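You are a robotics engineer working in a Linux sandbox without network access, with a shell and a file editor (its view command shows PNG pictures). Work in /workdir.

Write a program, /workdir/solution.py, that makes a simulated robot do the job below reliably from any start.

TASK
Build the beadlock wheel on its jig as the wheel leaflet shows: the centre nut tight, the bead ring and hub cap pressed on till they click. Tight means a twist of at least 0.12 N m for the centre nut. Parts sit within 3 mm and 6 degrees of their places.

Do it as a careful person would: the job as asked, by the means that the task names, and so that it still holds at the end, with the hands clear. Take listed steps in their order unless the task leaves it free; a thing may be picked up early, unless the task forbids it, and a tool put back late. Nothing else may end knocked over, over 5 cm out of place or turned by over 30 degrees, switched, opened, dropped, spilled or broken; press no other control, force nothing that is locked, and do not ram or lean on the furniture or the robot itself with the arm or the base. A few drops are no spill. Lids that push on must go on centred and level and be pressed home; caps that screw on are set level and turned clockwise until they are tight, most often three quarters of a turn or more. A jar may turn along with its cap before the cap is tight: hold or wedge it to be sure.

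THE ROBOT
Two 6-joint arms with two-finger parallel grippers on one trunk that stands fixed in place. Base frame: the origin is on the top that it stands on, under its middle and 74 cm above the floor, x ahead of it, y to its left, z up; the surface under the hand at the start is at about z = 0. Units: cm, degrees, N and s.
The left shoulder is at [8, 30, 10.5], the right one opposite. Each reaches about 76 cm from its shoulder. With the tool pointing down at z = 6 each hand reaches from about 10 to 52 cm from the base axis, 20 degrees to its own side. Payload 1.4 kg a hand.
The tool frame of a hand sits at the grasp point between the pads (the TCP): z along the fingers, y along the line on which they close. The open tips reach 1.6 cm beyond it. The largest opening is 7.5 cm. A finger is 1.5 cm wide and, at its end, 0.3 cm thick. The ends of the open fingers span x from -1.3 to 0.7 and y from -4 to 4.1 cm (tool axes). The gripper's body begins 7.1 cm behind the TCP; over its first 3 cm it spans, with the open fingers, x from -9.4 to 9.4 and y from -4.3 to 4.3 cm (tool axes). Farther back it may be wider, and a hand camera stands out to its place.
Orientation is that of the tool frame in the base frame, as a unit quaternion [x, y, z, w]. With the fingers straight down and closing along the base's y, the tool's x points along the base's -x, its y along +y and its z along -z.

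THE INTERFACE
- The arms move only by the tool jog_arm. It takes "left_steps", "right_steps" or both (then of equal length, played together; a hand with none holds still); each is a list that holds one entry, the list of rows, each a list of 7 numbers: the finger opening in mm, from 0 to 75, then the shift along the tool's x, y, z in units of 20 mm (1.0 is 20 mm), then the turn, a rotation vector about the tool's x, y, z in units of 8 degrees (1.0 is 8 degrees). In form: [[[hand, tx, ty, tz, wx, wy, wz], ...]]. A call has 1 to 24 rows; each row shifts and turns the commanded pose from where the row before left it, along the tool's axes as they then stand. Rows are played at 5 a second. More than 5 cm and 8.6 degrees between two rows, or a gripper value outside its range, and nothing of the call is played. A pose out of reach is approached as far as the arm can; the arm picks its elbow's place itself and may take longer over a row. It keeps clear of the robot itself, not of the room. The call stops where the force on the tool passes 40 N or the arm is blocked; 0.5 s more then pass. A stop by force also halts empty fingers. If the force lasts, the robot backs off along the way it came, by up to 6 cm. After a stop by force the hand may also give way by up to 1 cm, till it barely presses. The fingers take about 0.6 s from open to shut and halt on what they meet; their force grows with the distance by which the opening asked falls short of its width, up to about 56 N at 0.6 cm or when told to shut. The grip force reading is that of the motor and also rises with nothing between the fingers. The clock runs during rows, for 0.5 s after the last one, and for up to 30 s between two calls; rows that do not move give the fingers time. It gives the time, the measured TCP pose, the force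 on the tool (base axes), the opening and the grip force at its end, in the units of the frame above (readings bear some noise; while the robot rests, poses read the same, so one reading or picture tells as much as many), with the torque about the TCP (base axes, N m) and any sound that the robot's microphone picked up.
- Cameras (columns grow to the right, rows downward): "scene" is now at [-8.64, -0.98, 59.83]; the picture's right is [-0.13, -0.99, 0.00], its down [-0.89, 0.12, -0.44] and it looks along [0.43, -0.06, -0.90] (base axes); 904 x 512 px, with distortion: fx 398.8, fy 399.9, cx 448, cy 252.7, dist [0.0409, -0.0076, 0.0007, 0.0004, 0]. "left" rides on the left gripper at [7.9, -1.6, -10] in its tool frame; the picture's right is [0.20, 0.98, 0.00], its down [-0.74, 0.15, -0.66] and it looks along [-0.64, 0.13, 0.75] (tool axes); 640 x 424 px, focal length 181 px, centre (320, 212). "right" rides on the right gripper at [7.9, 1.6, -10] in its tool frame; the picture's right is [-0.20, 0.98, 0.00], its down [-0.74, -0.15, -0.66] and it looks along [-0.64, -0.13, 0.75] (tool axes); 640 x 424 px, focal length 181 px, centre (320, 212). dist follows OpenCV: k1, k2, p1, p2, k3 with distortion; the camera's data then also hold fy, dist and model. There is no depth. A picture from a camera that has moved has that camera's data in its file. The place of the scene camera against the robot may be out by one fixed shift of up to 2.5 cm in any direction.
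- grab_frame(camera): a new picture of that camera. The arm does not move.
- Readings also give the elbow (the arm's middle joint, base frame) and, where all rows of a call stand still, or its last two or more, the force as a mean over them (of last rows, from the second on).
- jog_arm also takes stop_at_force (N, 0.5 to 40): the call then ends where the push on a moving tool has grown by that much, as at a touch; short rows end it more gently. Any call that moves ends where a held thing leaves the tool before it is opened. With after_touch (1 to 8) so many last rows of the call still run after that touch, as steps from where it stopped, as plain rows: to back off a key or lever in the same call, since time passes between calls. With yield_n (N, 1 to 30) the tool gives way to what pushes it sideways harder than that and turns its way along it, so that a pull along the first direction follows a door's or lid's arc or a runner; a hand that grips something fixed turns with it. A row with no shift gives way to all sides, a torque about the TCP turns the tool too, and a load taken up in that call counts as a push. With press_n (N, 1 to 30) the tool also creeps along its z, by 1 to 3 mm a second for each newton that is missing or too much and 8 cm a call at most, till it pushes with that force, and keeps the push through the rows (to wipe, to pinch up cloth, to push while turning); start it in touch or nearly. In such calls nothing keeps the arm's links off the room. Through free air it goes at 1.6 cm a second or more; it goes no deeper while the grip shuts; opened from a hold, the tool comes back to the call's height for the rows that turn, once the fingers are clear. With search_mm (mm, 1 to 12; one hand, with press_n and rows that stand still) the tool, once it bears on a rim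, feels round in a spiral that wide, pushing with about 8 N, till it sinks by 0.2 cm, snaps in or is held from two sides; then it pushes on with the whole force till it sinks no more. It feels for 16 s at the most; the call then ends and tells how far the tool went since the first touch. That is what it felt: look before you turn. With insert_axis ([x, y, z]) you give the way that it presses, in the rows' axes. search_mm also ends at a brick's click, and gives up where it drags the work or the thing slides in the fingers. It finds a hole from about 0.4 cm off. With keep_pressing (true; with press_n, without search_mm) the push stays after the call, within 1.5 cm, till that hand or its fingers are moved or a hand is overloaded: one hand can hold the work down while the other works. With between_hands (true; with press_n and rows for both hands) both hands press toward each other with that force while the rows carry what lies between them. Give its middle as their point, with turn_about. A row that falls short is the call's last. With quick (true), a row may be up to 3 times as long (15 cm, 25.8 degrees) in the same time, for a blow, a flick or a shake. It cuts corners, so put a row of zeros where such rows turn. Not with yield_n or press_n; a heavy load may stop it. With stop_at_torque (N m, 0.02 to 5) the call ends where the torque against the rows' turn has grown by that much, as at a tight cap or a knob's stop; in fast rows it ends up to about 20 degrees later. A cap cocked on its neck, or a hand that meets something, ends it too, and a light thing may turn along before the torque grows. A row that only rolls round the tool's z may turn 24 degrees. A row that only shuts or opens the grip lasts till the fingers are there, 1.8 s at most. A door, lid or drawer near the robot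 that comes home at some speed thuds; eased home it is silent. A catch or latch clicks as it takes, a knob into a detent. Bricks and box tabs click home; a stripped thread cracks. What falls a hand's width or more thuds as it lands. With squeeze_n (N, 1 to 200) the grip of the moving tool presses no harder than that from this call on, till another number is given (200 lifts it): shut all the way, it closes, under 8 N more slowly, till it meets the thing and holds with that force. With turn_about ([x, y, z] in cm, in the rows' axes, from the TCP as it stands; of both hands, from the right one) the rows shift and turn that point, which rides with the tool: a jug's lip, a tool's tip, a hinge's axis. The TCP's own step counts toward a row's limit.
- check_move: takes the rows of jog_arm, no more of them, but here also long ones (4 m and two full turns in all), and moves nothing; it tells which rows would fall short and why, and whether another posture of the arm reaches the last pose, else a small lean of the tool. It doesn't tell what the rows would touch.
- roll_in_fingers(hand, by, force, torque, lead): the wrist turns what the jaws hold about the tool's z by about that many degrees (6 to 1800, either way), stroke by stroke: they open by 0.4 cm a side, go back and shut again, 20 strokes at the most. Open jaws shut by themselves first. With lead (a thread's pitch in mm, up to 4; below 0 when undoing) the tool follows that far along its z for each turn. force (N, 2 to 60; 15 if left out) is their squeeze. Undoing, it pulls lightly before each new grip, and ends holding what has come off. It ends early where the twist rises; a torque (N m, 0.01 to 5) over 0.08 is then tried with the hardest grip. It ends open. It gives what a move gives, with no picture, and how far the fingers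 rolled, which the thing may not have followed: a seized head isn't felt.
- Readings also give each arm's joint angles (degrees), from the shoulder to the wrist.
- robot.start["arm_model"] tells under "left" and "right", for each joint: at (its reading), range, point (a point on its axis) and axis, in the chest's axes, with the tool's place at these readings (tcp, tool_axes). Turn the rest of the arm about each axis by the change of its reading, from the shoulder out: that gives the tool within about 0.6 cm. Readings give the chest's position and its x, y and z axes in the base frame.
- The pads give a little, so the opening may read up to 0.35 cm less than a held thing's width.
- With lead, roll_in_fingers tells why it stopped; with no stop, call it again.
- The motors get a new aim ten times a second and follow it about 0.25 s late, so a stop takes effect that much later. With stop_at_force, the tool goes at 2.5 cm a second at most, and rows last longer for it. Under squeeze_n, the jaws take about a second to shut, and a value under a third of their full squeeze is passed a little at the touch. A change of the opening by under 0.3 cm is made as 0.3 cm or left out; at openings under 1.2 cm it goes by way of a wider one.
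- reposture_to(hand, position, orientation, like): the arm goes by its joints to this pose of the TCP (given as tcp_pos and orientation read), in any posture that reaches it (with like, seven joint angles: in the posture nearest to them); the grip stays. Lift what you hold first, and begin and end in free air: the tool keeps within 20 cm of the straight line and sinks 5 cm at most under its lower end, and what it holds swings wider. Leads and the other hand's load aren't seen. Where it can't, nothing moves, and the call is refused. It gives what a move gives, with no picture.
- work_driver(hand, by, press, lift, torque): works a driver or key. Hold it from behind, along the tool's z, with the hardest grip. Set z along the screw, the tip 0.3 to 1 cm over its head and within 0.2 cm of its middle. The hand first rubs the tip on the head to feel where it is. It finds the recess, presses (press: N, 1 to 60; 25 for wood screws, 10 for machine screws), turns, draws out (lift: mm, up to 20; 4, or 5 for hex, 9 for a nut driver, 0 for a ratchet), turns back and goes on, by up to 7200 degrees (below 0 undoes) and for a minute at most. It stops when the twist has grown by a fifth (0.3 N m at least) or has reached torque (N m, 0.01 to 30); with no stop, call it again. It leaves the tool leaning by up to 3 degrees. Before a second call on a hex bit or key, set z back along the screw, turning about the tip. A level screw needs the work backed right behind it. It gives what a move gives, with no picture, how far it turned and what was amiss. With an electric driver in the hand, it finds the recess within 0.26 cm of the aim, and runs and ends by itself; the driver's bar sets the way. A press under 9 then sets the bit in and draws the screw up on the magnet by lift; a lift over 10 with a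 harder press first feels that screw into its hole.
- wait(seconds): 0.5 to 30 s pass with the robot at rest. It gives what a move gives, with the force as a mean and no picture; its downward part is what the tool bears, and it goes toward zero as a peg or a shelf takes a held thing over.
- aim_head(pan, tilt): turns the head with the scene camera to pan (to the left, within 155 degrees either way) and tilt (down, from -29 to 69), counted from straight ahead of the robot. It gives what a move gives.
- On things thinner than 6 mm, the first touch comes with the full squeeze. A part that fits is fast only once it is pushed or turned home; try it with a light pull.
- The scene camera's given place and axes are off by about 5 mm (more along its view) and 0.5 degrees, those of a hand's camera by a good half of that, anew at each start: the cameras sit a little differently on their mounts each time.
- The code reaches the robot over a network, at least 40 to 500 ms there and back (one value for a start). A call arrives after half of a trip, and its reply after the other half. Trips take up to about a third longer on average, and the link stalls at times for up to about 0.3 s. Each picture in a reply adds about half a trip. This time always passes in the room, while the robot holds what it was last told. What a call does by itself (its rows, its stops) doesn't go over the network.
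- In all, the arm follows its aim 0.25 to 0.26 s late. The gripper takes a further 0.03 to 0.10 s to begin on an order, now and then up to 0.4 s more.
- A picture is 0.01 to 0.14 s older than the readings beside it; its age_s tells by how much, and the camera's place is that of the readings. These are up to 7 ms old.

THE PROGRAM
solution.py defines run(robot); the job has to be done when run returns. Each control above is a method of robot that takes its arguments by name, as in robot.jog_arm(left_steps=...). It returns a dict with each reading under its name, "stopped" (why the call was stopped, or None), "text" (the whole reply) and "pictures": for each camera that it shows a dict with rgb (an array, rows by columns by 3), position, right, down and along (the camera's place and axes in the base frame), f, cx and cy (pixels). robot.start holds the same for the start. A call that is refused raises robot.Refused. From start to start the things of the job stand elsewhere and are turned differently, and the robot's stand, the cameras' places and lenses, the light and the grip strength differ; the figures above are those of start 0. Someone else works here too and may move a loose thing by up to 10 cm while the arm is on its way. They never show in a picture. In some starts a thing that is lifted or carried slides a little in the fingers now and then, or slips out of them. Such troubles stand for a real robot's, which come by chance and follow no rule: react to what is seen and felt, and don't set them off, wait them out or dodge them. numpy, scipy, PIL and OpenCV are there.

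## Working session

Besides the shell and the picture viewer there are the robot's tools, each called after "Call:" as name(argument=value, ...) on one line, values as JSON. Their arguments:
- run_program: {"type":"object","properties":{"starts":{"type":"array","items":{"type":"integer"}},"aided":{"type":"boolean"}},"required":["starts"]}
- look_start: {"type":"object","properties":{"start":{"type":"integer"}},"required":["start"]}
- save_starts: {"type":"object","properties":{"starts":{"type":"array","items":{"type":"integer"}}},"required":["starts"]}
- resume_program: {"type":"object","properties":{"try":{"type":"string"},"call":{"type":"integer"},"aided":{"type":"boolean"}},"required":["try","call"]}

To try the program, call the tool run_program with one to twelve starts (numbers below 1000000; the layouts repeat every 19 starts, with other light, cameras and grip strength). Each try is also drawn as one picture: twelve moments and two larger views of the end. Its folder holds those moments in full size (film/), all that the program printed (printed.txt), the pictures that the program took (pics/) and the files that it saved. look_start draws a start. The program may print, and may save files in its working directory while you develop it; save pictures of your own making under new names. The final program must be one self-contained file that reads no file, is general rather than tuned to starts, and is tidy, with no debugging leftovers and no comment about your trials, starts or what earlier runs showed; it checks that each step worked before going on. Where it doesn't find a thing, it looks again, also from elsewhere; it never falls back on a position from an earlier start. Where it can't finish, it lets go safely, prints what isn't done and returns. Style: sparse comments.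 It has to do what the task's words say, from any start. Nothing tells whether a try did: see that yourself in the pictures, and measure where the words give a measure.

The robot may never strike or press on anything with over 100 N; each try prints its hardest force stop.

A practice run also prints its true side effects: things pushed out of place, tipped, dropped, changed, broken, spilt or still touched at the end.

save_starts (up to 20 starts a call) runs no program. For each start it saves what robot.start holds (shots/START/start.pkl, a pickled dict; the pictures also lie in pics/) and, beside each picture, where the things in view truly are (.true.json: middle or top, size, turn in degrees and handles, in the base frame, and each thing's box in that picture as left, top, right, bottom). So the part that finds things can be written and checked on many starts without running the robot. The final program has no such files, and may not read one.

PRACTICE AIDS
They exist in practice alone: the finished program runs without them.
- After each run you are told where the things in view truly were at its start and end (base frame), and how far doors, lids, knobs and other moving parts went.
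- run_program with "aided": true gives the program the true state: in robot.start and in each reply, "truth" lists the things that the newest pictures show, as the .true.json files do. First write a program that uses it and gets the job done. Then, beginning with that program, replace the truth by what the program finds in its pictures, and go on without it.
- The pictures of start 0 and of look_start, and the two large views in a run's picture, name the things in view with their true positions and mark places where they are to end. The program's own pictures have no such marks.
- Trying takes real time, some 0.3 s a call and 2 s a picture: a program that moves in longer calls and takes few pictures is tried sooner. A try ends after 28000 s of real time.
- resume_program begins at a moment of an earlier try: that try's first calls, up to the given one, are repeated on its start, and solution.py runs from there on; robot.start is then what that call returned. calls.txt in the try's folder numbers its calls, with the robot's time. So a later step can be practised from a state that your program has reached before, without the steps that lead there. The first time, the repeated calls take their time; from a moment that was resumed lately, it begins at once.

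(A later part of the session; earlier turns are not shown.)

```bash
cd /workdir && cat src/c_arm.py src/d_parts.py
```

```text
# ---------------------------------------------------------------- arms

FINGERTIP = 1.6
# Sections of a finger in the tool frame: z, least x, greatest x, thickness.
FINGER = np.array([(1.48, -0.55, 0.56, 0.24), (-1.37, -2.72, 0.71, 0.66), (-6.5, -4.85, 0.62, 2.9)])


def tool_turn(yaw, pitch=0):
    """The fingers point down, tipped forward by the pitch; the camera looks along the yaw."""
    return rotation(yaw * UP) @ rotation(-pitch * LEFT) @ np.diag([-1.0, 1, -1])


def finger_pieces(gap):
    return [[(x, side * (gap / 2 + y), z) for z, *xs, thickness in sections for x in xs for y in (0, thickness)]
            for sections in (FINGER[:2], FINGER[1:]) for side in (-1, 1)]


def hand_solid(gap):
    half = max(gap / 2 + 3, 5)
    return Hulls(*finger_pieces(gap), lattice((-9.4, 2.9), (-half, half), (-25, -6.5)))


@functools.lru_cache
def hand_skin(gap):
    points = [lattice(np.linspace(-9.4, 2.9, 8), np.linspace(-4.3, 4.3, 6), (-7.1, -10)),
              lattice((6, 8.5, 11), (-4, -1.3, 1.3, 4), (-8.3, -12.5)),
              compass(12) * 5 + (-4.4, 0, -16), compass(12) * 8 + (-4.4, 0, -22)]
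    for z in (FINGERTIP, 1.2, 0.8, 0.3, -0.4, -1.3, -2.3, -3.5, -5, -6.5):
        back, front, thickness = (np.interp(-z, -FINGER[:, 0], column) for column in FINGER.T[1:])
        points += [lattice(np.linspace(back, front, 5), (gap / 2, gap / 2 + thickness), [z]) * (1, side, 1)
                   for side in (-1, 1)]
    return np.vstack(points)


class Kinematics:
    JOINTS = [0, 1, 3, 4, 5, 6]

    def __init__(self, model, chest):
        self.zero = np.array(model["at"])[self.JOINTS]
        self.limits = np.array(model["range"])[self.JOINTS]
        self.points = apply(chest, model["point"])[self.JOINTS]
        self.axes = unit(model["axis"])[self.JOINTS] @ chest[:3, :3].T
        self.tool = chest @ frame(model["tcp"], Rotation.from_matrix(np.transpose(model["tool_axes"])).as_matrix())
        along = np.linalg.lstsq(self.axes[4:].T, self.points[5] - self.points[4], rcond=None)[0]
        self.wrist = self.points[5] - along[1] * self.axes[5]
        self.base = self.points[0] * (1, 1, 0)

    def chain(self, joints):
        """The tool's pose, and a point on each joint's axis and that axis."""
        carry, points, axes = np.eye(4), [], []
        for point, axis, angle in zip(self.points, self.axes, joints - self.zero):
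            points.append(apply(carry, point))
            axes.append(carry[:3, :3] @ axis)
            turn = rotation(axis * angle)
            carry = carry @ frame(point - turn @ point, turn)
        return carry @ self.tool, np.array(points), np.array(axes)

    def pose(self, joints):
        return self.chain(joints)[0]

    def solve(self, pose):
        """Joint angles for the pose, elbow up; the elbow comes out straight where the pose is too far."""
        points, axes, hinge = self.points, self.axes, self.axes[1]
        carry = pose @ inverse(self.tool)
        wrist = apply(carry, self.wrist) - points[0]
        swing = turn_between(np.cross(hinge, UP), wrist, axes[0])
        back = rotation(-swing * axes[0])
        wrist, turn = back @ wrist + points[0], back @ carry[:3, :3]
        last = turn @ axes[5]
        fifth = unit(np.cross(hinge, last)) * np.sign(np.linalg.det([hinge, axes[5], axes[4]]))
        pitch = turn_between(axes[4], fifth, hinge)
        pitched = rotation(pitch * hinge)
        lean = turn_between(pitched @ axes[5], last, fifth)
        roll = turn_between(rotation(lean * fifth) @ pitched @ self.tool[:3, 0], turn @ self.tool[:3, 0], last)
        span = wrist - pitched @ (self.wrist - points[3]) - points[1]
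        upper, fore = points[2] - points[1], points[3] - points[2]
        cosine = (span @ span - upper @ upper - fore @ fore) / (2 * norm(upper) * norm(fore))
        elbow = np.degrees(np.arccos(np.clip(cosine, -1, 1))) - turn_between(upper, fore, hinge)
        shoulder = turn_between(upper + rotation(elbow * hinge) @ fore, span, hinge)
        return wrap(self.zero + (swing, shoulder, elbow, pitch - shoulder - elbow, lean, roll))

    def blend(self, readings, pose):
        """The joint angles that best suit both their own coarse readings and the tool's."""
        joints = np.array(readings)[self.JOINTS]
        tool, points, axes = self.chain(joints)
        trust = np.repeat([1.9, 0.6], 3)
        slopes = np.hstack([np.radians(np.cross(axes, tool[:3, 3] - points)), axes]) * trust
        misses = np.concatenate(difference(pose, tool)) * trust
        return joints + np.linalg.solve(slopes @ slopes.T + np.eye(6), slopes @ misses)

    def margin(self, joints):
        return min((joints - self.limits[:, 0]).min(), (self.limits[:, 1] - joints).min())

    def gravity(self, joints):
        """Roughly the torque of the links' weight on each joint, in N m."""
        tool, points, axes = self.chain(joints)
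        centres = np.array([points[0], points[1:3].mean(0), points[2:4].mean(0), *points[4:], apply(tool, (-3, 0, -8))])
        weights = np.triu(np.tile([0, 1.4, 1.0, 0.45, 0.4, 0.8], (6, 1))) * 0.0981
        levers = weights @ centres - weights.sum(1)[:, None] * points
        return (np.cross(levers, -UP) * axes).sum(1)


class Arm:
    """Moves one arm in true poses: its errors and its joints' friction are allowed for."""

    # Joint offsets, sag per N m, and the camera's shift and turn on its mount.
    USUAL_ERRORS = np.array([0, 0, 0, 0, 0, 0, 0, 0.03, 0.17, 0.2, 0.35, 0, 0, 0, 0, 0, 0, 0])
    ERROR_SPREAD = np.array([1, 1, 1, 2.5, 2.5, 2.5, 0.01, 0.02, 0.07, 0.1, 0.15, 0.01, 0.04, 0.04, 0.05, 0.2, 0.2, 0.2])
    BACKLASH = np.array([0.12, 0, 0, 0, 0.03, 0.04])
    DEAD_BAND = np.array([0.14, 0.25, 0.25, 0.25, 0.18, 0.2])

    def __init__(self, robot, side):
        self.robot, self.side, start = robot, side, robot.start
        chest = frame(start["chest position"], Rotation.from_matrix(np.transpose(start["chest axes"])).as_matrix())
        self.kinematics = Kinematics(start["arm_model"][side], chest)
        self.base = self.kinematics.base
        self.errors, self.stance = self.USUAL_ERRORS, frame()
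        self.bias, self.slack = np.zeros(6), np.zeros(6)
        self.joints = self.aim = self.kinematics.zero
        self.read(start)
        self.aim = self.joints
        self.mount = inverse(self.kinematics.pose(self.joints)) @ View.reported_pose(start["pictures"][side])
        self.opening = 7.5
        self.load = self.grip = None

    def read(self, reply):
        turn = Rotation.from_quat(reply[self.side + "_orientation"]).as_matrix()
        joints = self.kinematics.blend(reply[self.side + "_joint angles"], frame(reply[self.side + "_tcp_pos"], turn))
        self.slack = np.clip(self.slack - (joints - self.joints), -self.BACKLASH, self.BACKLASH)
        self.joints = joints
        self.gap = reply[self.side + "_finger_gap"]
        self.force = np.array(reply[self.side + "_wrist_force"])
        self.torque = np.array(reply[self.side + "_ft_torque"])
        self.reply = reply

    def bent(self, joints, errors):
        return joints + errors[:6] + errors[6:12] * self.kinematics.gravity(joints)

    def pose_at(self, joints):
        return self.stance @ self.kinematics.pose(self.bent(joints, self.errors))

    def camera_on_tool(self, errors):
        return frame(errors[12:15], errors[15:]) @ self.mount

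    @property
    def pose(self):
        return self.pose_at(self.joints + self.slack)

    def solve(self, pose):
        """What the joints read when the tool truly is at the pose."""
        true = self.kinematics.solve(inverse(self.stance) @ pose)
        guess = true - self.errors[:6]
        return guess + true - self.bent(guess, self.errors)

    def margin(self, pose):
        return self.kinematics.margin(self.solve(pose))

    def snapshot(self):
        return self.robot.grab_frame(camera=self.side)["pictures"][self.side], self.joints + self.slack, self.gap

    def view(self, picture, joints, gap):
        tool = self.pose_at(joints)
        return View(picture, tool @ self.camera_on_tool(self.errors), [(hand_solid(gap), tool)])

    def look(self):
        return keep(self, self.view(*self.snapshot()))  #dbg
        return self.view(*self.snapshot())

    def rows(self, aims):
        rows, last = [], self.kinematics.pose(self.aim)
        for aim in aims:
            for pose in line(last, self.kinematics.pose(aim), 4.5):
                shift, turn = difference(inverse(last) @ pose, np.eye(4))
                rows.append([float(self.opening * 10), *(shift / 2).tolist(), *(turn / 8).tolist()])
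                last = pose
        return rows

    def play(self, aims, **options):
        """Commands these joint angles one after the other."""
        if min(map(self.kinematics.margin, aims)) < min(0.3, self.kinematics.margin(self.aim) - 0.1):
            raise Failure(f"a move is out of the {self.side} arm's reach")
        rows = self.rows(aims)
        for first in range(0, len(rows), 24):
            self.read(self.robot.jog_arm(**{self.side + "_steps": [rows[first:first + 24]]}, **options))
            trouble = self.reply["stopped"] or next((why for key, why in self.reply.items() if "out of reach" in key), None)
            if trouble:
                self.aim = self.joints
                note('STOP', trouble, self.pose[:3, 3], self.force)  #dbg
                raise Failure(f"the {self.side} arm was stopped ({trouble})")
        self.aim = aims[-1]
        trace(self, len(rows), options)  #dbg

    def follow(self, poses, free=True, **options):
        """Leads each joint by its dead band. A move through free air also shows how far the aim is off."""
        aims, aim, last = [], self.aim, self.joints + self.slack
        for pose in poses:
            joints = self.solve(pose)
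            sense = np.sign(joints - last) * (np.abs(joints - last) > 0.08)
            aim = np.where(sense, joints + self.bias + sense * (self.DEAD_BAND + self.BACKLASH), aim)
            last = np.where(sense, joints, last)
            aims.append(aim)
        moved = aim != self.aim
        self.play(aims + [aim], **options)
        if free:
            self.bias += 0.5 * moved * np.clip(last - self.joints - self.slack, -0.8, 0.8)

    def move(self, goal, stride=1.0, **options):
        self.follow(eased(self.pose, line(self.pose, goal, stride)), **options)

    def settle(self, goal, tolerance=0.06, sway=0.3):
        """The joints stick over short ways, so each try takes a run-up."""
        for _ in range(4):
            miss = difference(self.pose, goal)[0]
            note('  settle', miss * 10, difference(self.pose, goal)[1])  #dbg
            if norm(miss * (1, 1, 0.3)) < tolerance and norm(difference(self.pose, goal)[1]) < 0.7:
                break
            across = unit(np.cross(goal[:3, 3] - self.base, UP))
            aside = sway * np.sign(miss @ across) * (abs(miss @ across) > 0.6 * tolerance)
            start = nudged(goal, 0.7 * UP + aside * across)
            self.follow(line(self.pose, start, 1.5) + [start] + eased(start, line(start, goal, 0.4)))

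    def set_fingers(self, opening, **options):
        self.opening = min(opening, 7.5)
        self.play([self.aim] * 3, **options)


# ---------------------------------------------------------------- the wheel's parts

SCREWS = lattice((-3.4, 3.4), (-4.4, 4.4), [0.88])
POCKETS = compass(4, 45) * 1.49
JIG = Shape((0, 0, 0, 2.5, 0.8, 2.2), *[(x, y, 0, 0.37, 0.8, z) for x, y, z in SCREWS])
JIG_PLATE = Shape((0, 0, 0, 5.2, 0, 0.8), *[(x, y, 0, 0.9, 0, z) for x, y, z in SCREWS])
HEAD_POST = Shape((0, 0, 0, 5, 0, 4.8), (0, 0, 0, 4.2, 0, 9), (-1, 0, 0, 3.5, 0, 60))


@dataclass(eq=False)
class Kind:
    name: str
    colour: str
    shape: Shape
    rim: tuple          # radius and height of its clearest circle
    seat: float         # height of its foot on the jig
    entry: float        # how far above its seat it meets the first close fit
    grip: tuple         # width between the fingers, height of their tips, and their distance from its axis
    period: float = 0   # the turn after which it looks the same, unless it is round
    count: int = 1


REAR = Kind("rear rim half", "grey",
            Shape((0, 0, 0, 3, 0, 0.25), (0, 0, 2.23, 2.37, 0.25, 1.7), (0, 0, 0, 0.38, 1.7, 6.6),
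                  (0, 0, 0, 2.3, 0.2, 0.87), *[(x, y, 0.65, 0.8, 0.87, 1.7) for x, y, _ in POCKETS]),
            rim=(2.3, 1.7), seat=2.2, entry=0.45, grip=(4.74, 0.5, 0), period=90)
WEIGHT = Kind("brass weight", "brass", Shape((0, 0, 0, 0.6, 0.05, 2.15)),
              rim=(0.58, 2.2), seat=3.07, entry=0.85, grip=(1.2, 1.2, 0), count=4)
INNER = Kind("inner ring", "blue", Shape((0, 0, 2.45, 2.65, 0, 2.6)),
             rim=(2.55, 2.6), seat=2.45, entry=1.45, grip=(5.3, 1.0, 0))
TYRE = Kind("tyre", "black", Shape((0, 0, 2.75, 5.9, 0, 4)),
            rim=(5.7, 4), seat=2.45, entry=2.6, grip=(3.25, 2.8, 4.37))
FRONT = Kind("front rim half", "black",
             Shape((0, 0, 2.26, 2.95, 1.75, 2), (0, 0, 2.26, 2.38, 0, 1.8), (0, 0, 0.5, 0.93, 0.7, 2)),
             rim=(2.95, 1.9), seat=4.7, entry=3.5, grip=(1.86, 1.2, 0), period=60)
BEAD = Kind("bead ring", "red", Shape((0, 0, 2.03, 2.85, 0.3, 0.85), (0, 0, 2.03, 2.17, 0, 0.4)),
            rim=(2.8, 0.85), seat=6.4, entry=0.35, grip=(5.7, 0.25, 0))
NUT = Kind("centre nut", "brass", Shape((0, 0, 0.4, 1, 0.2, 1), (0, 0, 0.4, 0.85, 0, 0.3)),
           rim=(0.98, 1), seat=6.7, entry=2.1, grip=(2.0, 0.2, 0))
CAP = Kind("hub cap", "red", Shape((0, 0, 0, 0.75, 0, 1.1)),
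           rim=(0.73, 1.1), seat=7.9, entry=0.9, grip=(1.5, 0.25, 0))
KINDS = REAR, WEIGHT, INNER, TYRE, FRONT, BEAD, NUT, CAP
THUMB_NUT = Kind("gearbox's thumb nut", "red", Shape((0, 0, 0.25, 0.9, 0, 1.2)), (), 0, 0, ())


@dataclass(eq=False)
class Thing:
    shape: Shape
    pose: np.ndarray
    kind: Kind = None

    @property
    def place(self):
        return self.pose[:3, 3]


# ---------------------------------------------------------------- finding the parts

def colour_overlap(view, kind, pose, blockers=()):
    """From 0 to 1: how well the patch of the part's colour matches its silhouette."""
    middle = apply(pose, kind.shape.height / 2 * UP)
    reach = 1.2 * np.hypot(kind.shape.radius, kind.shape.height / 2)
    across = np.linalg.svd([middle - view.eye])[2][::-1]
    points = middle + grid(reach, reach / 12) @ across
    points = points[view.shows(points, blockers)]
    back = inverse(pose)
    inside = kind.shape.hides(apply(back, view.eye), apply(back, 2 * points - view.eye))
    coloured = view.sample(view.project(points), view.colours[kind.colour]) > 0.5
    either = inside if kind.colour == "grey" else inside | coloured
    return (inside & coloured).sum() / max(either.sum(), 60)


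def likeness(view, kind, pose, blockers=()):
    _, pixels, normals = view.edges(kind.shape, pose, blockers)
    if len(pixels) < 8:
        return 0.0
    return view.agreement(pixels, normals) * colour_overlap(view, kind, pose, blockers)


def match(view, kind, pose, reach, turns=(0,)):
    """The pose near the given one, at its level, where the part best fits the picture."""
    step = max(view.pixel_size(pose[:3, 3]), reach / 14)
    found = [view.search(kind.shape, nudged(pose, turn=turn * UP), grid(reach, step)) for turn in turns]
    pose = max(found, key=lambda pair: pair[1])[0]
    return view.search(kind.shape, pose, grid(step, step / 3))[0]


def any_turn(kind):
    return np.arange(0, 90, 10) if kind is REAR else (0,)


def circle_places(view, kind, middle):
    """Places on the table where the picture has a circle of the part's size and colour."""
    step = 0.16
    radius, z = kind.rim
    xs, ys = np.arange(-4, middle[0] + 28, step), middle[1] + np.arange(-46, 40, step)
    points = np.stack(np.meshgrid(xs, ys, z, indexing="ij"), axis=-1)[:, :, 0]
    pixels = view.project(points)
    inside = ((pixels > 2) & (pixels < view.size - 3)).all(-1)
    shade = view.sample(pixels, np.sqrt(view.image.min(2) + 10))
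    slope = cv2.Sobel(shade, -1, 0, 1) + 1j * cv2.Sobel(shade, -1, 1, 0)
    edges = inside * slope ** 2 / (np.abs(slope) ** 2 + 4)
    ticks = np.arange(-int(radius / step) - 2, int(radius / step) + 3) * step
    spokes = ticks[:, None] + 1j * ticks
    ring = np.exp(-((np.abs(spokes) - radius) / step) ** 2).astype(np.float32)
    kernel = ring * np.exp(2j * np.angle(spokes)) / ring.sum()
    response = cv2.filter2D(edges.real, -1, kernel.real) + cv2.filter2D(edges.imag, -1, kernel.imag)
    band = ((np.abs(spokes) < radius) & (np.abs(spokes) > radius - 0.5)).astype(np.float32)
    response = (response + 0.1) * cv2.filter2D(inside * view.sample(pixels, view.colours[kind.colour]), -1, band / band.sum())
    peaks = (response == cv2.dilate(response, np.ones((11, 11)))) & (response > 0.06)
    return points[peaks][np.argsort(-response[peaks])[:4]] * (1, 1, 0)


def blob_places(view, kind, middle):
    """Places on the table where the picture has a patch of about the part's size and colour."""
    _, _, stats, centres = cv2.connectedComponentsWithStats(view.colours[kind.colour].astype(np.uint8))
    places = view.on_level(centres[1:], kind.shape.height / 2) * (1, 1, 0)
    return [place for place, area in zip(places, stats[1:, cv2.CC_STAT_AREA])
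            if area > 12 and 0.6 < area * view.pixel_size(place) ** 2 < 9 and norm(place - middle) < 60]


def sightings(view, kind, middle):
    """Upright poses in which the picture may show the part, each with its likeness."""
    found = []
    for place in (blob_places if kind.shape.radius < 1.5 else circle_places)(view, kind, middle):
        pose = match(view, kind, frame(place), 0.5, any_turn(kind))
        score = likeness(view, kind, pose)
        if score > 0.12 and not (kind is CAP and likeness(view, THUMB_NUT, match(view, THUMB_NUT, pose, 0.3)) > score):
            found.append((pose, score))
    return found


def tally(views, kind, middle):
    """The poses on which several pictures agree, each with its support."""
    groups = []
    for view in views:
        for pose, score in sightings(view, kind, middle):
            weight = score ** 2 / view.pixel_size(pose[:3, 3])
            group = next((group for group in groups if norm(group[0][0][:3, 3] - pose[:3, 3]) < 1), None)
            if group is None:
                groups.append([(pose, score, weight, view)])
            elif group[-1][3] is not view:
                group.append((pose, score, weight, view))
    agreed = []
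    for group in groups:
        poses, scores, weights, _ = zip(*group)
        if len(group) > 1:
            place = np.average([pose[:3, 3] for pose in poses], axis=0, weights=weights)
            support = np.mean(sorted(scores)[-3:]) * len(group) / (len(group) + 1)
            agreed.append((frame(place, poses[np.argmax(weights)][:3, :3]), support))
    return agreed


def spoke_turn(view, pose):
    """The front half's pose, turned so that its x axis runs between two spokes."""
    spokes = compass(72)
    points = apply(pose, (spokes * np.linspace(1.2, 2.1, 7)[:, None, None] + 0.9 * UP).reshape(-1, 3))
    seen = view.shows(points, [(FRONT.shape, pose)])
    shade = np.log(view.sample(view.project(points)).mean(1) + 10)
    wave = np.tile(np.exp(6j * np.radians(heading(spokes.T))), 7)
    phase = np.angle(((shade - np.average(shade, weights=seen + 1e-9)) * seen) @ wave, deg=True)
    return pose @ frame(turn=phase / 6 * UP)


def pinpoint(view, kind, pose, reach):
    """The part's exact pose on the table from a close picture, and its likeness."""
    pose = match(view, kind, pose, reach, any_turn(kind))
    pose, _ = view.fit(kind.shape, pose, [0.15, 0.15, 0, 0, 0, 5 * (kind is REAR)])
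    return spoke_turn(view, pose) if kind is FRONT else pose, likeness(view, kind, pose)
```

```bash
cd /workdir && cat src/e_room.py src/f_calibration.py
```

```text
# ---------------------------------------------------------------- moving about

class Room:
    """Knows what stands where, and takes the arms round it."""

    CLUTTER = 8.0

    def __init__(self, arms):
        self.arms = arms
        self.things = [Thing(HEAD_POST, frame())]
        self.things += [Thing(Shape((0, 0, 0, 6, 0, 14)), frame(arm.base)) for arm in arms]
        self.surveyed = None
        self.resting = {}

    def ground(self, points):
        """How high unknown things may stand. Beyond the far end of the surveyed patch leans the leaflet."""
        if self.surveyed is None:
            return np.full(len(points), self.CLUTTER)
        low, high = self.surveyed
        aside = np.maximum(low[1] - points[:, 1], points[:, 1] - high[1])
        return np.maximum(np.clip(2 * aside, 0, self.CLUTTER), 1.4 * (points[:, 0] - high[0]))

    def limbs(self, arm):
        key = arm.side, tuple(arm.joints.round())
        if key not in self.resting:
            tool, points, _ = arm.kinematics.chain(arm.joints)
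            spine = [points[1], points[2], points[3], apply(tool, (-4.4, 0, -12)), apply(tool, (5, 0, -10)),
                     apply(tool, (0, 0, -4))]
            beads = np.vstack([np.linspace(a, b, 4) for a, b in zip(spine, spine[1:])])
            self.resting[key] = Thing(Shape(*[(x, y, 0, 8, z - 7, z + 7) for x, y, z in beads]), frame())
        return self.resting[key]

    def clearance(self, arm, points, skip=(), table=True):
        ground = self.ground(points)
        gaps = [np.where(table or ground > 0, points[:, 2] - ground, np.inf).min()]
        for thing in self.things + [self.limbs(other) for other in self.arms if other is not arm]:
            if thing not in skip and norm(points - thing.place).min() < thing.shape.radius + thing.shape.height + 3:
                gaps.append(thing.shape.distance(apply(inverse(thing.pose), points)))
        return min(gaps)

    @staticmethod
    def skin(arm):
        points = hand_skin(round(max(arm.gap, arm.opening), 1))
        return points if arm.load is None else np.vstack([points, apply(arm.grip, arm.load.shape.skin)])

    @staticmethod
    def raised(arm, pose, z):
        """The pose at another height, tipped outward as far as the arm needs to get there."""
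        across = unit(np.cross(pose[:3, 3] - arm.base, UP))
        needed = np.clip(arm.margin(pose) - 0.01, 1.2, 2.5)
        for pitch in range(0, 70, 2):
            tipped = nudged(pose, (z - pose[2, 3]) * UP, pitch * across)
            if arm.margin(tipped) > needed:
                return tipped
        raise Failure(f"the {arm.side} arm has no way there")

    def clear_height(self, arm, pose, margin=1.5):
        skin, z = self.skin(arm), pose[2, 3]
        while (lack := margin - self.clearance(arm, apply(self.raised(arm, pose, z), skin), [arm.load])) > 0:
            z += max(lack, 0.4)
            if z > 45:
                raise Failure(f"the {arm.side} arm's way is blocked")
        return z

    def column(self, arm, pose, top):
        """Poses straight above the given one, from the bottom up."""
        heights = [z for z in pose[2, 3] + np.cumsum(np.minimum(0.5 + 0.3 * np.arange(40), 2)) if z < top - 0.2]
        return [self.raised(arm, pose, z) for z in heights]

    def rise(self, arm):
        top = self.clear_height(arm, arm.pose)
        arm.follow(eased(arm.pose, self.column(arm, arm.pose, top) + [self.raised(arm, arm.pose, top)]))

    def slide(self, arm, goal):
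        """Straight down to a pose under the tool."""
        arm.follow(eased(arm.pose, self.column(arm, goal, arm.pose[2, 3])[::-1] + [goal]))

    def travel(self, arm, goal):
        """Straight up, across just high enough to clear everything, and straight down."""
        start = arm.pose
        ends = arm.solve(start), arm.solve(goal)
        count = int(max(norm(difference(goal, start)[0]) / 2, np.abs(ends[1] - ends[0]).max() / 6)) + 2
        poses = [arm.pose_at(joints) for joints in np.linspace(*ends, count)]
        heights = [self.clear_height(arm, pose) for pose in poses]
        heights = np.array([max(heights[max(k - 1, 0):k + 2]) for k in range(count)])
        heights = np.minimum(np.maximum.accumulate(heights), np.maximum.accumulate(heights[::-1])[::-1])
        way = self.column(arm, start, heights[0]) + [self.raised(arm, pose, z) for pose, z in zip(poses, heights)]
        arm.follow(eased(start, eased(start, way) + self.column(arm, goal, heights[-1])[::-1] + [goal]))

    def park(self, arm):
        rest = frame(arm.base + (18, 0, 20), tool_turn(0, 15))
        if norm(difference(arm.pose, rest)[0]) > 4:
            self.travel(arm, rest)


# ---------------------------------------------------------------- finding the jig, and calibrating on it

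def find_disc(view):
    """Where the jig's green disc stands, or None."""
    red, green, blue = np.moveaxis(view.image, 2, 0)
    mask = (green > 1.15 * red) & (green > 1.3 * blue) & (green > 25)
    _, _, stats, centres = cv2.connectedComponentsWithStats(mask.astype(np.uint8))
    for area, centre in sorted(zip(stats[1:, cv2.CC_STAT_AREA], centres[1:].tolist()), reverse=True)[:3]:
        place = view.on_level(centre, 1.7)
        if area > 60 and 7 < area * view.pixel_size(place) ** 2 < 45:
            return place * (1, 1, 0)
    return None


def find_screws(view, jig, reach=1.0):
    """The pixels of the jig's screws that show, by their numbers."""
    half = int(reach / 0.05)
    ticks = np.arange(-half - 11, half + 12) * 0.05
    patch = lattice(ticks, ticks, [0]).reshape(len(ticks), len(ticks), 3)
    template = cv2.GaussianBlur((norm(patch) > 0.37).astype(np.float32)[half:-half, half:-half], (0, 0), 1)
    found = {}
    for number, screw in enumerate(apply(jig, SCREWS)):
        match = cv2.matchTemplate(view.sample(view.project(screw + patch)).mean(2), template, cv2.TM_CCOEFF_NORMED)
        i, j = np.unravel_index(match.argmax(), match.shape)
        if match[i, j] > 0.8 and 0 < min(i, j) and max(i, j) < 2 * half:
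            peak = [(a - c) / (2 * (a - 2 * b + c)) for a, b, c in (match[i - 1:i + 2, j], match[i, j - 1:j + 2])]
            spot = screw + 0.05 * np.array([i - half + peak[0], j - half + peak[1], 0])
            if view.shows(spot + compass(8) * 0.45).all():
                found[number] = view.project(spot)
    return found


def find_jig(view):
    place = find_disc(view)
    if place is None:
        return None
    poses = [view.search(JIG, frame(place, yaw * UP), grid(0.8, 0.1)) for yaw in range(-90, 90, 3)]
    pose, score = max(poses, key=lambda found: found[1])
    return pose if score > 0.2 else None


def calibrate_mount(arm, pictures):
    """Sets the camera's place on the hand by the outline of the open fingers."""
    backdrop = np.sort([picture["rgb"] for picture in pictures], axis=0)[len(pictures) // 2:].mean(0)
    view = View(dict(pictures[0], rgb=backdrop), arm.mount, [(Hulls(lattice((-9, 3), (-9, 9), (-9, -4))), frame())])
    pieces = finger_pieces(arm.gap)
    tries = [view.search(Hulls(*pieces[:2]), frame(depth * unit(view.eye)), grid(1.2, 0.06))
             for depth in np.arange(-0.75, 0.8, 0.3)]
    pose, _ = max(tries, key=lambda found: found[1])
    pose, score = view.fit(Hulls(*pieces), pose, [0.3, 0.3, 0.3, 0.1, 0.1, 0.1], frame())
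    note('mount', arm.side, *difference(pose, frame()), score)  #dbg
    tile(view, [(Hulls(*pieces), pose)], 'mount')  #dbg
    if score > 0.3:
        arm.mount = inverse(pose) @ arm.mount


def viewpoints(room, arm, target, count):
    """Poses that show the target from postures that differ as much as they can."""
    poses = []
    for turn, pitch, distance, slant in itertools.product((-80, -40, 0, 40, 80), (0, 20, 40), (19, 26), (10, 25, 38)):
        turned = tool_turn(heading(target - arm.base) + turn, pitch)
        sight = turned @ rotation(slant * LEFT) @ arm.mount[:3, 2]
        pose = frame(target - distance * sight - turned @ arm.mount[:3, 3], turned)
        if arm.margin(pose) > 5 and room.clearance(arm, apply(pose, room.skin(arm))) > 1.5:
            poses.append(pose)
    if len(poses) < count:
        return []
    postures = np.array([arm.solve(pose) for pose in poses]) * (2, 1, 1, 1, 1.5, 0.5)
    chosen = [int(np.argmax([pose[2, 3] for pose in poses]))]
    while len(chosen) < count:
        chosen.append(int(norm(postures[:, None] - postures[chosen]).min(1).argmax()))
    return [poses[k] for k in chosen[:1] + sorted(chosen[1:], key=lambda k: postures[k, 5])]


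class Calibration:
    """Fits the arms' errors and the jig's pose to the pixels of its screws."""

    def __init__(self, arms, jig):
        self.arms, self.jig, self.guess = arms, jig, jig.pose
        self.prior = np.concatenate([np.zeros(6)] + [Arm.USUAL_ERRORS] * len(arms))
        self.spread = np.concatenate([[1.5, 1.5, 0.2, 1, 1, 3]] + [Arm.ERROR_SPREAD] * len(arms))
        self.values = self.prior.copy()
        self.sightings = []

    def jig_pose(self, values):
        return nudged(self.guess, values[:3], values[3:6])

    def add(self, arm, snapshot):
        view = arm.view(*snapshot)
        place = find_disc(view)
        screws = {} if place is None else find_screws(view, frame(place, self.jig.pose[:3, :3]))
        if len(screws) >= 2:
            self.sightings.append((arm, snapshot[1], view, screws))
            self.fit()
        return len(screws) >= 2

    def linearise(self, arm, joints, view, screws):
        def pixels(values):
            view.pose = arm.kinematics.pose(arm.bent(joints, values[6:])) @ arm.camera_on_tool(values[6:])
            return view.project(apply(self.jig_pose(values), SCREWS[list(screws)])).ravel()

        size = len(arm.errors)
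        columns = np.r_[:6, 6 + size * self.arms.index(arm) + np.arange(size)]
        values = self.values[columns]
        expected = pixels(values)
        slopes = np.array([pixels(values + step) - expected for step in np.eye(len(values)) * 1e-3]).T / 1e-3
        noise = 0.12 ** 2 * np.eye(len(expected)) + 0.06 ** 2 * slopes[:, 6:12] @ slopes[:, 6:12].T
        whiten = np.linalg.inv(np.linalg.cholesky(noise))
        return columns, whiten @ slopes, whiten @ (np.ravel(list(screws.values())) - expected)

    def fit(self):
        for tolerance in (1e3, 10, 3):
            stiffness, pull = np.diag(self.spread ** -2.0), (self.prior - self.values) / self.spread ** 2
            rms = []  #dbg
            for sighting in self.sightings:
                columns, slopes, misses = self.linearise(*sighting)
                weight = 1 / (1 + (misses ** 2).mean() / tolerance ** 2)
                rms.append(np.sqrt((misses ** 2).mean()))  #dbg
                stiffness[np.ix_(columns, columns)] += weight * slopes.T @ slopes
                pull[columns] += weight * slopes.T @ misses
            self.values += np.linalg.solve(stiffness, pull)
        self.rms, self.stiffness = np.array(rms), stiffness  #dbg
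        seen = self.jig_pose(self.values)
        self.jig.pose = frame(seen[:3, 3] * (1, 1, 0), heading(seen[:, 0]) * UP)
        for arm, errors in zip(self.arms, self.values[6:].reshape(len(self.arms), -1)):
            arm.errors, arm.stance = errors.copy(), self.jig.pose @ inverse(seen)
```

```bash
cd /workdir && cat src/g_bench.py src/h_handling.py src/i_job.py
```

```text
# ---------------------------------------------------------------- keeping track of the bench

class Bench:
    """Finds the jig and the parts, and keeps their poses up to date."""

    def __init__(self, robot, room):
        self.robot, self.room = robot, room
        self.workers, self.loose, self.fitted = [], [], []
        self.jig = None
        self.scene_shift = frame()

    def scene(self):
        picture = self.robot.grab_frame(camera="scene")["pictures"]["scene"]
        return keep(None, View(picture, self.scene_shift @ View.reported_pose(picture)))  #dbg
        return View(picture, self.scene_shift @ View.reported_pose(picture))

    def set_up(self):
        for arm in self.room.arms:
            self.room.park(arm)
        for pan in (None, 0, -40, 40):
            if pan is not None:
                self.robot.aim_head(pan=pan, tilt=58)
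            scene = self.scene()
            if (guess := find_jig(scene)) is not None:
                break
        else:
            raise Failure("the jig was not found")
        self.jig = Thing(JIG, guess)
        views = self.calibrate()
        self.scene_shift = frame(self.jig.place - guess[:3, 3])
        scene.pose = self.scene_shift @ scene.pose
        self.room.things += [self.jig, Thing(JIG_PLATE, self.jig.pose)]
        self.survey(views + [scene], KINDS)

    def calibrate(self):
        calibration, shots = Calibration(self.room.arms, self.jig), {}
        for arm in self.room.arms:
            shots[arm] = []
            for pose in viewpoints(self.room, arm, self.jig.place + UP, 10):
                self.room.travel(arm, pose)
                shots[arm].append(arm.snapshot())
                keep(arm, arm.view(*shots[arm][-1])); DBG['views'][-1]['joints'] = shots[arm][-1][1]  #dbg
            if shots[arm]:
                calibrate_mount(arm, [picture for picture, *_ in shots[arm]])
                if sum(calibration.add(arm, shot) for shot in shots[arm]) >= 5:
                    self.workers.append(arm)
                note('cal', arm.side, arm.errors[:6], calibration.values[:6], calibration.rms.max(), len(calibration.rms), self.jig.place)  #dbg
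                self.room.park(arm)
        if not self.workers:
            raise Failure("neither hand's camera could make out the jig")
        for e, v in zip([e for e in DBG['views'] if 'joints' in e], [arm.view(*shot) for arm in shots for shot in shots[arm]]): e.update(pose=v.pose, tool=v.blockers[0][1])  #dbg
        return [arm.view(*shot) for arm in shots for shot in shots[arm]]

    def missing(self, kind):
        return kind.count - sum(thing.kind is kind for thing in self.room.things)

    def forget(self, part):
        self.loose.remove(part)
        self.room.things.remove(part)

    def survey(self, views, kinds):
        found = [(support, pose, kind) for kind in kinds for pose, support in tally(views, kind, self.jig.place)]
        for support, pose, kind in sorted(found, key=lambda entry: -entry[0]):
            free = all(norm(thing.place[:2] - pose[:2, 3]) > thing.shape.radius + kind.shape.radius - 0.5
                       for thing in self.loose + [self.jig])
            note('found' if support > 0.15 and free and self.missing(kind) else '  spurned', kind.name, pose[:2, 3], support)  #dbg
            if support > 0.15 and free and self.missing(kind):
                self.loose.append(Thing(kind.shape, pose, kind))
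                self.room.things.append(self.loose[-1])
        corners = [thing.place + sign * (thing.shape.radius + 3) for thing in self.loose for sign in (-1, 1)]
        corners += [self.jig.place - 14, self.jig.place + 14, *(self.room.surveyed or [])]
        self.room.surveyed = np.min(corners, axis=0), np.max(corners, axis=0)

    def confirm(self, view, part, reach=1.0):
        pose, score = pinpoint(view, part.kind, part.pose, reach)
        note('confirm', part.kind.name, *difference(pose, part.pose), score)  #dbg
        tile(view, [(part.shape, pose)], f'confirm {score:.2f}')  #dbg
        if score > 0.15:
            part.pose = pose
        return score > 0.15

    def seats(self, kind):
        """The poses in which the part would be in its place."""
        if kind is not WEIGHT:
            return [self.jig.pose @ frame(kind.seat * UP, turn * UP) for turn in np.arange(0, 360, kind.period or 15)]
        places = apply(self.fitted[0].pose, POCKETS) * (1, 1, 0) + kind.seat * UP
        taken = [part.place for part in self.fitted if part.kind is WEIGHT]
        return [frame(place) for place in places if all(norm(place - other) > 1 for other in taken)]

    def locate_wheel(self, view, blockers=()):
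        """How far from its known place the jig, with the rear half on it, appears in this picture."""
        tubes = [JIG.tubes]
        for rear in self.fitted[:1]:
            local = inverse(self.jig.pose) @ rear.pose
            tubes.append(rear.shape.tubes + local[2, 3] * np.array([0, 0, 0, 0, 1, 1]))
            tubes[-1][:, :2] = apply(local, rear.shape.tubes[:, :3] * (1, 1, 0))[:, :2]
        blockers = [*blockers, *((part.shape, part.pose) for part in self.fitted[1:])]
        shape = Shape(*np.vstack(tubes))
        pose, score = view.fit(shape, self.jig.pose, [0.08, 0.08, 0.04, 0, 0, 0], blockers=blockers)
        tile(view, blockers[:1] + [(shape, pose)] + blockers[1:], f'wheel {score:.2f}')  #dbg
        note('  wheel', (pose[:3, 3] - self.jig.place) * 10, score)  #dbg
        return (pose[:3, 3] - self.jig.place) * (score > 0.25)


# ---------------------------------------------------------------- picking and placing

PAD = np.array([0, 0, FINGERTIP - 0.45])
GRIP_ROOM = 1.3


class Dropped(Failure):
    """The part is not in the fingers."""


def grasps(part, yaws, pitch):
    _, height, offset = part.kind.grip
    lowest = max(apply(frame(turn=-pitch * LEFT), lattice((-0.55, 0.6), [0], [FINGERTIP]) - PAD)[:, 2])
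    turns = [tool_turn(yaw, pitch) for yaw in yaws]
    return [frame(part.place + (height + lowest) * UP + turn @ (side * LEFT - PAD), turn)
            for turn in turns for side in {offset, -offset}]


class Handling:
    def __init__(self, bench):
        self.bench, self.room = bench, bench.room

    def cost(self, arm, pose, gap, rise, skip):
        """How awkward a pose is, if the tool must also come straight down to it from the given rise."""
        joints = arm.solve(pose)
        margin = arm.kinematics.margin(joints)
        if margin < 3 or (margin := min(margin, arm.margin(nudged(pose, rise * UP)))) < 3:
            return np.inf
        room = self.room.clearance(arm, apply(pose, hand_skin(round(gap, 1))), skip, table=False)
        return (4 * max(1.6 - room, 0) ** 2 + 0.06 * max(8 - margin, 0) ** 2 + (joints[5] / 110) ** 2
                + (joints[0] / 100) ** 2 + 0.2 * max(-20 - joints[1], 0))

    def best_seat(self, arm, part, grip):
        """The cost and pose of the seat that suits this grip best."""
        seats = self.bench.seats(part.kind)
        if part.kind is WEIGHT:
            # The stud has to pass between the fingers.
            facing = heading(inverse(grip)[:, 1]) - 90
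            seats = [nudged(seat, turn=(heading(self.bench.jig.place - seat[:3, 3]) + turn - facing) * UP)
                     for seat in seats for turn in (0, 180)]
        skip = [part, self.bench.jig, *self.bench.fitted]
        costs = [self.cost(arm, seat @ inverse(grip), part.kind.grip[0] + GRIP_ROOM, part.kind.entry + 1.5, skip)
                 for seat in seats]
        return min(costs), seats[np.argmin(costs)]

    def plan(self, part):
        """The arm and grasp that serve best for both picking the part up and seating it."""
        best = np.inf, None, None
        for pitch, arm in itertools.product((0, 8, 16, 24, 32), self.bench.workers):
            floor = (pitch / 16) ** 2
            if floor > best[0]:
                break
            poses = grasps(part, heading(part.place - arm.base) + np.arange(-105, 106, 15), pitch)
            costs = [floor + self.cost(arm, pose, part.kind.grip[0] + GRIP_ROOM, 2.5, [part])
                     + 0.5 * (norm(difference(pose, arm.pose)[1]) > 5) for pose in poses]
            for k in np.argsort(costs)[:6 if part.kind.period or part.kind is TYRE else 1]:
                if costs[k] < best[0]:
                    cost = costs[k] + self.best_seat(arm, part, inverse(poses[k]) @ part.pose)[0]
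                    if cost < best[0]:
                        best = cost, arm, poses[k]
        if best[1] is None:
            raise Failure(f"no hand can bring the {part.kind.name} to the jig")
        note('plan', part.kind.name, best[1].side, best[0], 'pitch', 180 - tilt_of(best[2]), best[1].solve(best[2]))  #dbg
        return best[1:]

    def take_turn(self, arm):
        for other in self.room.arms:
            if other is not arm:
                self.room.park(other)

    def pick(self, part):
        kind = part.kind
        arm, grasp = self.plan(part)
        for _ in range(3):
            self.take_turn(arm)
            arm.opening = 7.5
            self.room.travel(arm, self.room.raised(arm, grasp, part.place[2] + kind.shape.height + FINGERTIP + 2))
            if not self.bench.confirm(arm.look(), part):
                raise Dropped(f"the {kind.name} is not where it was")
            chosen, grasp = self.plan(part)
            if chosen is arm:
                break
            arm = chosen
        arm.opening = kind.grip[0] + GRIP_ROOM
        self.room.travel(arm, self.room.raised(arm, grasp, part.place[2] + kind.shape.height + FINGERTIP + 2))
        self.room.slide(arm, grasp)
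        if not self.bench.confirm(arm.look(), part, 0.4):
            raise Dropped(f"the {kind.name} is not where it was")
        shift = min((difference(pose, grasp)[0] for pose in grasps(part, [heading(grasp[:, 1]) - 90], 180 - tilt_of(grasp))), key=norm)
        arm.settle(nudged(grasp, shift), 0.09, 0.2)
        arm.set_fingers(0, squeeze_n=25)
        arm.grip = inverse(arm.pose) @ part.pose
        arm.grip[1, 3] = np.sign(arm.grip[1, 3]) * kind.grip[2]
        note('gripped', arm.gap, arm.reply[arm.side + '_grip_force'], arm.grip[:3, 3])  #dbg
        if abs(arm.gap - kind.grip[0]) > 0.6:
            raise Dropped(f"the fingers missed the {kind.name}")
        arm.load = part
        return arm

    def check_hold(self, arm):
        if arm.gap < arm.load.kind.grip[0] - 0.8:
            raise Dropped(f"the {arm.load.kind.name} slipped out of the fingers")

    def measure_grip(self, arm, view):
        """Fits the held part in the picture: it may have slid along the pads or pivoted between them."""
        kind, tool = arm.load.kind, arm.pose
        expected = tool @ arm.grip
        lever = expected[:3, 3] - apply(tool, PAD)
        spread = [np.r_[size * axis, 0, 0, 0] for size, axis in zip((0.15, 0.06, 0.06), tool[:3, :3].T)]
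        spread += [size * np.r_[np.radians(np.cross(axis, lever)), axis]
                   for size, axis in zip((0.7, 2, 2 * (kind in (REAR, TYRE))), tool[:3, :3].T)]
        blockers = [(part.shape, part.pose) for part in self.bench.fitted]
        pose, score = view.fit(kind.shape, expected, np.transpose(spread), blockers=blockers)
        note('  grip', *(np.array(difference(inverse(tool) @ pose, arm.grip)) * [[10], [1]]), score, likeness(view, kind, pose, blockers), arm.gap)  #dbg
        arm.grip = inverse(tool) @ pose
        return pose

    @staticmethod
    def tool_for(arm, seat):
        """The tool's pose that holds the part at the seat."""
        return seat @ inverse(arm.grip)

    def line_up(self, arm, seat):
        """Holds the part just over its seat, by sight. Returns the tool's pose for the part seated."""
        kind = arm.load.kind
        for _ in range(3):
            self.check_hold(arm)
            view = arm.look()
            held = self.measure_grip(arm, view)
            goal = self.tool_for(arm, nudged(seat, self.bench.locate_wheel(view, [(kind.shape, held)])))
            shift, turn = difference(goal, arm.pose)
            arm.settle(nudged(goal, (kind.entry + 0.5) * UP), sway=0.2)
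            if norm(shift[:2]) < 0.3 and norm(turn) < 2:
                break
        return goal

    def work_in(self, arm, goal):
        """Lowers the part on the arm's own give, and circles where it catches."""
        radius = 0
        while radius < 0.55:
            height = arm.pose[2, 3] - goal[2, 3]
            push = nudged(goal, max(height - (0.6 if radius else 1.2), -0.4) * UP)
            circle = [nudged(push, radius * spoke) for spoke in compass(12)] + [push] if radius else []
            arm.follow(line(nudged(goal, height * UP), push, 0.25) + circle + [push], free=False)
            left = arm.pose[2, 3] - goal[2, 3]
            note('  work', radius, height, '->', difference(arm.pose, goal)[0] * 10, arm.force, arm.gap)  #dbg
            self.check_hold(arm)
            if left < 0.18:
                return True
            radius = radius + 0.17 if left > push[2, 3] - goal[2, 3] + 0.3 else 0
        return False

    def place(self, arm):
        part = arm.load
        cost, seat = self.best_seat(arm, part, arm.grip)
        goal = self.tool_for(arm, seat)
        hover = nudged(goal, (part.kind.entry + 0.6) * UP)
        self.room.travel(arm, hover)
        for _ in range(2):
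            goal = self.line_up(arm, seat)
            if self.work_in(arm, goal):
                break
            self.measure_grip(arm, arm.look())
            arm.move(nudged(goal, (part.kind.entry + 0.6) * UP))
        else:
            self.work_in(arm, goal)
            note("NOT SEATED")
        part.pose = seat

    def let_go(self, arm):
        part = arm.load
        arm.set_fingers(arm.gap + (0.55 if part.kind is WEIGHT else 0.9))
        arm.load = None
        self.bench.loose.remove(part)
        self.bench.fitted.append(part)
        self.room.rise(arm)
        arm.set_fingers(7.5)
        view = arm.look()
        others = [(other.shape, other.pose) for other in self.bench.fitted[:-1]]
        pose, score = view.fit(part.shape, part.pose, [0.15, 0.15, 0.15, 1, 1, 3 * (part.kind is REAR)], blockers=others)
        note('seated', part.kind.name, *(np.array(difference(pose, part.pose)) * [[10], [1]]), score, likeness(view, part.kind, pose, others))  #dbg
        tile(view, [(part.shape, pose)] * 2 + others, 'seated')  #dbg
        if part.kind is REAR:
            part.pose = frame(part.place, heading(pose[:, 0]) * UP)


# ---------------------------------------------------------------- the job

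class Job:
    def __init__(self, robot):
        self.room = Room([Arm(robot, side) for side in ("left", "right")])
        self.bench = Bench(robot, self.room)
        self.handling = Handling(self.bench)

    def build(self):
        if self.bench.jig is None:
            self.bench.set_up()
        for kind in KINDS[:5]:
            while sum(part.kind is kind for part in self.bench.fitted) < kind.count:
                checkpoint(self, kind.name)  #dbg
                part = next(part for part in self.bench.loose if part.kind is kind)
                arm = self.handling.pick(part)
                self.handling.place(arm)
                self.handling.let_go(arm)
        checkpoint(self, 'end')  #dbg
        for arm in self.room.arms:
            self.room.park(arm)


def run(robot):
    job = Job(robot)
    if 'RESUME' in globals(): job = restore(robot, RESUME); DBG['calls'] = RESUME_AT  #dbg
    job.build()
```

```bash
cd /workdir && cat dev/debug.py dev/mock.py dev/tiles.py dev/lib.py
```

```text
import pickle, time, traceback
np.set_printoptions(precision=2, suppress=True, linewidth=200)
DBG = dict(notes=[], tiles=[], views=[], trace=[], calls=0, states={})
def note(*a):
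    DBG['notes'].append(f"[{DBG['calls']}] " + ' '.join(f'{x:.2f}' if isinstance(x, (float, np.floating)) else str(x) for x in a))
def overlay(view, items, size=500, box=None, pad=8, gamma=.6):
    pix = [view.edges(s, p, [(s2, p2) for s2, p2 in items if p2 is not p], gap=2)[1] for s, p in items]
    if box is None:
        a = np.vstack(pix[:2] + [view.project(items[0][1][None, :3, 3])]); c = (a.min(0) + a.max(0)) / 2; h = max((a.max(0) - a.min(0)).max() / 2 + pad, 28)
    else: c, h = np.array(box[:2]), box[2]
    k = size / 2 / h; M = np.array([[k, 0, size / 2 - k * c[0]], [0, k, size / 2 - k * c[1]]])
    im = cv2.warpAffine(view.image, M, (size, size), flags=cv2.INTER_CUBIC); im = (255 * (np.clip(im, 0, 255) / 255) ** gamma).astype('u1')[..., ::-1].copy()
    for px, col in zip(pix, [(255, 255, 0), (255, 0, 255), (0, 255, 0), (0, 0, 255)] * 9):
        for u in px: cv2.circle(im, tuple(np.round((u - c) * k + size / 2).astype(int).tolist()), int(size > 330), col, -1)
    return im
def label(im, t):
    cv2.putText(im, t, (3, 14), 0, 0.45, (0, 0, 0), 3); cv2.putText(im, t, (3, 14), 0, 0.45, (0, 255, 255), 1); return im
def sheet(ims, cols, out):
    ims = list(ims)
    while len(ims) % cols: ims.append(ims[0] * 0)
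    cv2.imwrite(out, np.vstack([np.hstack(ims[i:i + cols]) for i in range(0, len(ims), cols)]))
def tile(view, items, text):
    DBG['tiles'].append((DBG['calls'], text, cv2.imencode('.png', label(overlay(view, items, 300), f"{DBG['calls']} {text}"))[1]))
def keep(arm, view):
    view.call = DBG['calls']
    DBG['views'].append(dict(call=DBG['calls'], pic=DBG['pic'], pose=view.pose, side=arm and arm.side, tool=arm and arm.pose, gap=arm and arm.gap, grip=arm and arm.grip, truth=DBG.get('truth')))
    return view
def trace(arm, rows, options):
    DBG['trace'].append((DBG['calls'], arm.side, rows, arm.aim, arm.joints, arm.bias.copy(), arm.force, arm.torque, arm.pose, arm.gap))
def checkpoint(job, name):
    note('=====', name)
    import io
    class P(pickle.Pickler):
        def persistent_id(s, o):
            if isinstance(o, Spy): return 'robot'
            if isinstance(o, type) and o.__name__ in ('Job', 'Arm', 'Room', 'Thing', 'Shape', 'Kinematics', 'Bench', 'Handling'): return o.__name__
            if isinstance(o, Kind): return 'K' + str(KINDS.index(o))
    f = io.BytesIO(); job.room.resting = {}; P(f).dump(job); DBG['states'][DBG['calls']] = f.getvalue()
def restore(robot, blob):
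    import io
    class U(pickle.Unpickler):
        def persistent_load(s, i): return robot if i == 'robot' else globals()[i] if i in globals() else KINDS[int(i[1:])]
    job = U(io.BytesIO(blob)).load()
    for t in job.room.things:
        if t.kind: t.shape = t.kind.shape
    return job
class Spy:
    def __init__(s, robot): s.robot, s.start, s.Refused = robot, robot.start, robot.Refused
    def __getattr__(s, name):
        def call(**k):
            DBG['calls'] += 1
            r = getattr(s.robot, name)(**k)
            if r.get('pictures'):
                p = dict(list(r['pictures'].values())[0]); p['rgb'] = cv2.imencode('.png', np.ascontiguousarray(p['rgb']))[1]; DBG['pic'] = p; DBG['truth'] = r.get('truth')
            extra = {a: b for a, b in r.items() if a not in s.start and a not in ('truth',) and 'mean' not in a and 'joints allow' not in a and a != 'taken'}
            if extra and name != 'check_move': note('EXTRA', name, extra)
            return r
        return call
_run = run
def run(robot):
    t = time.process_time()
    try: _run(Spy(robot))
    except Exception: print(traceback.format_exc()[-900:]); note(traceback.format_exc())
    print('calls', DBG['calls'], 'pics', len(DBG['views']), 'cpu', round(time.process_time() - t))
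    open('notes.txt', 'w').write('\n'.join(DBG['notes']) + '\n')
    pickle.dump(DBG, open('dbg.pkl', 'wb'))
from lib import *
import lib, json
NM={'tyre':'crawler tyre'}
class Mock:
    class Refused(Exception): pass
    def __init__(s,i):
        s.start=pickle.load(open(f'/workdir/shots/{i}/start.pkl','rb')); s.r=dict(s.start); s.n=0; s.width=0
        s.k={d:Kinematics(s.start['arm_model'][d],frame(s.start['chest position'])) for d in ('left','right')}; s.p={d:s.k[d].tool for d in s.k}
    def jog_arm(s,left_steps=None,right_steps=None,**o):
        d='left' if left_steps else 'right'; DBG['calls']+=1
        for r in (left_steps or right_steps)[0]:
            assert norm(np.array(r[1:4]))*2<5 and norm(np.array(r[4:]))*8<8.6
            s.p[d]=s.p[d]@frame(np.array(r[1:4])*2,np.array(r[4:])*8); s.n+=1
        q=s.k[d].solve(s.p[d]); s.r.update({d+'_tcp_pos':s.p[d][:3,3],d+'_orientation':Rotation.from_matrix(s.p[d][:3,:3]).as_quat(),d+'_joint angles':np.insert(q,2,0),d+'_finger_gap':max(r[0]/10,s.width)})
        return dict(s.r)
def make(i):
    m=Mock(i); job=Job(m); b=job.bench; T={}
    for c in ('scene','left','right'):
        for t in json.load(open(f'/workdir/shots/{i}/pics/000_{c}.true.json'))['things']: T[t['name'],tuple(t['centre'])]=t
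    tr=next(t['centre'] for t in T.values() if t['name']=='gearbox leaflet'); J=frame([tr[0]-33.85,tr[1]-49.5,0])
    for a in job.room.arms: job.room.park(a)
    b.jig=Thing(JIG,J); b.workers=[a for a in job.room.arms if viewpoints(job.room,a,J[:3,3]+UP,10)]; job.room.things+=[b.jig,Thing(JIG_PLATE,J)]
    lib.tally=lambda v,k,m,*a:[(frame([*t['centre'][:2],0],(t['yaw'])*UP),1) for t in T.values() if t['name']==NM.get(k.name,k.name)]
    b.survey([],KINDS); return m,job
if __name__=='__main__':
  for i in map(int,sys.argv[1:] or range(19)):
    m,job=make(i); b,h,room=job.bench,job.handling,job.room; out=[]; t=time.time()
    for k in KINDS:
        for part in [p for p in b.loose if p.kind is k]:
            try:
                arm,g=h.plan(part); c=float(DBG['notes'][-1].split(' pitch')[0].split()[-1]); h.take_turn(arm); arm.opening=k.grip[0]+1.3; m.width=0
                cl=room.clearance(arm,apply(g,hand_skin(round(arm.opening,1))),[part],False)
                room.travel(arm,room.raised(arm,g,k.shape.height+3.6)); room.slide(arm,g); m.width=k.grip[0]; arm.set_fingers(0); arm.load=part; arm.grip=inverse(arm.pose)@part.pose
                seat=h.best_seat(arm,part,arm.grip)[1]; goal=seat@inverse(arm.grip); room.travel(arm,nudged(goal,(k.entry+.6)*UP)); arm.move(goal); part.pose=seat; arm.load=None; b.loose.remove(part); b.fitted.append(part); room.rise(arm)
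                out.append(f"{k.name[:2]}:{arm.side[0]}{180-tilt_of(g):.0f}"+(f"c{c:.0f}" if c>5 else '')+(f"!{cl:.1f}" if cl<1 else ''))
            except Failure as e: out.append(f'{k.name}: {e}'); arm.load=None
    print(i,''.join(a.side[0] for a in b.workers),*out,m.n,round(time.time()-t))
import sys,pickle,cv2,numpy as np,glob
d=pickle.load(open(glob.glob(f'/workdir/runs/{sys.argv[1]}')[0]+'/dbg.pkl','rb'))
lo,hi=map(int,sys.argv[2:4]); key=sys.argv[4] if len(sys.argv)>4 else ''
ims=[cv2.imdecode(t[2],1) for t in d['tiles'] if lo<=t[0]<=hi and key in t[1]][:25]; c=min(5,len(ims))
while len(ims)%c: ims.append(ims[0]*0)
cv2.imwrite('/workdir/v/a.png',np.vstack([np.hstack(ims[i:i+c]) for i in range(0,len(ims),c)]))
import glob,pickle,sys
import numpy as np
def run(r): pass
for _f in sorted(glob.glob('/workdir/src/*.py'))+['/workdir/dev/debug.py']: exec(compile(open(_f).read(),_f,'exec'))
def load(r): return pickle.load(open(glob.glob(f'/workdir/runs/{r}')[0]+'/dbg.pkl','rb'))
def view_of(e):
    p=dict(e['pic']); p['rgb']=cv2.imdecode(p['rgb'],1)
    v=View(p,e['pose'],[(hand_solid(e['gap']),e['tool'])] if e['side'] else []); v.call=e['call']; return v
```

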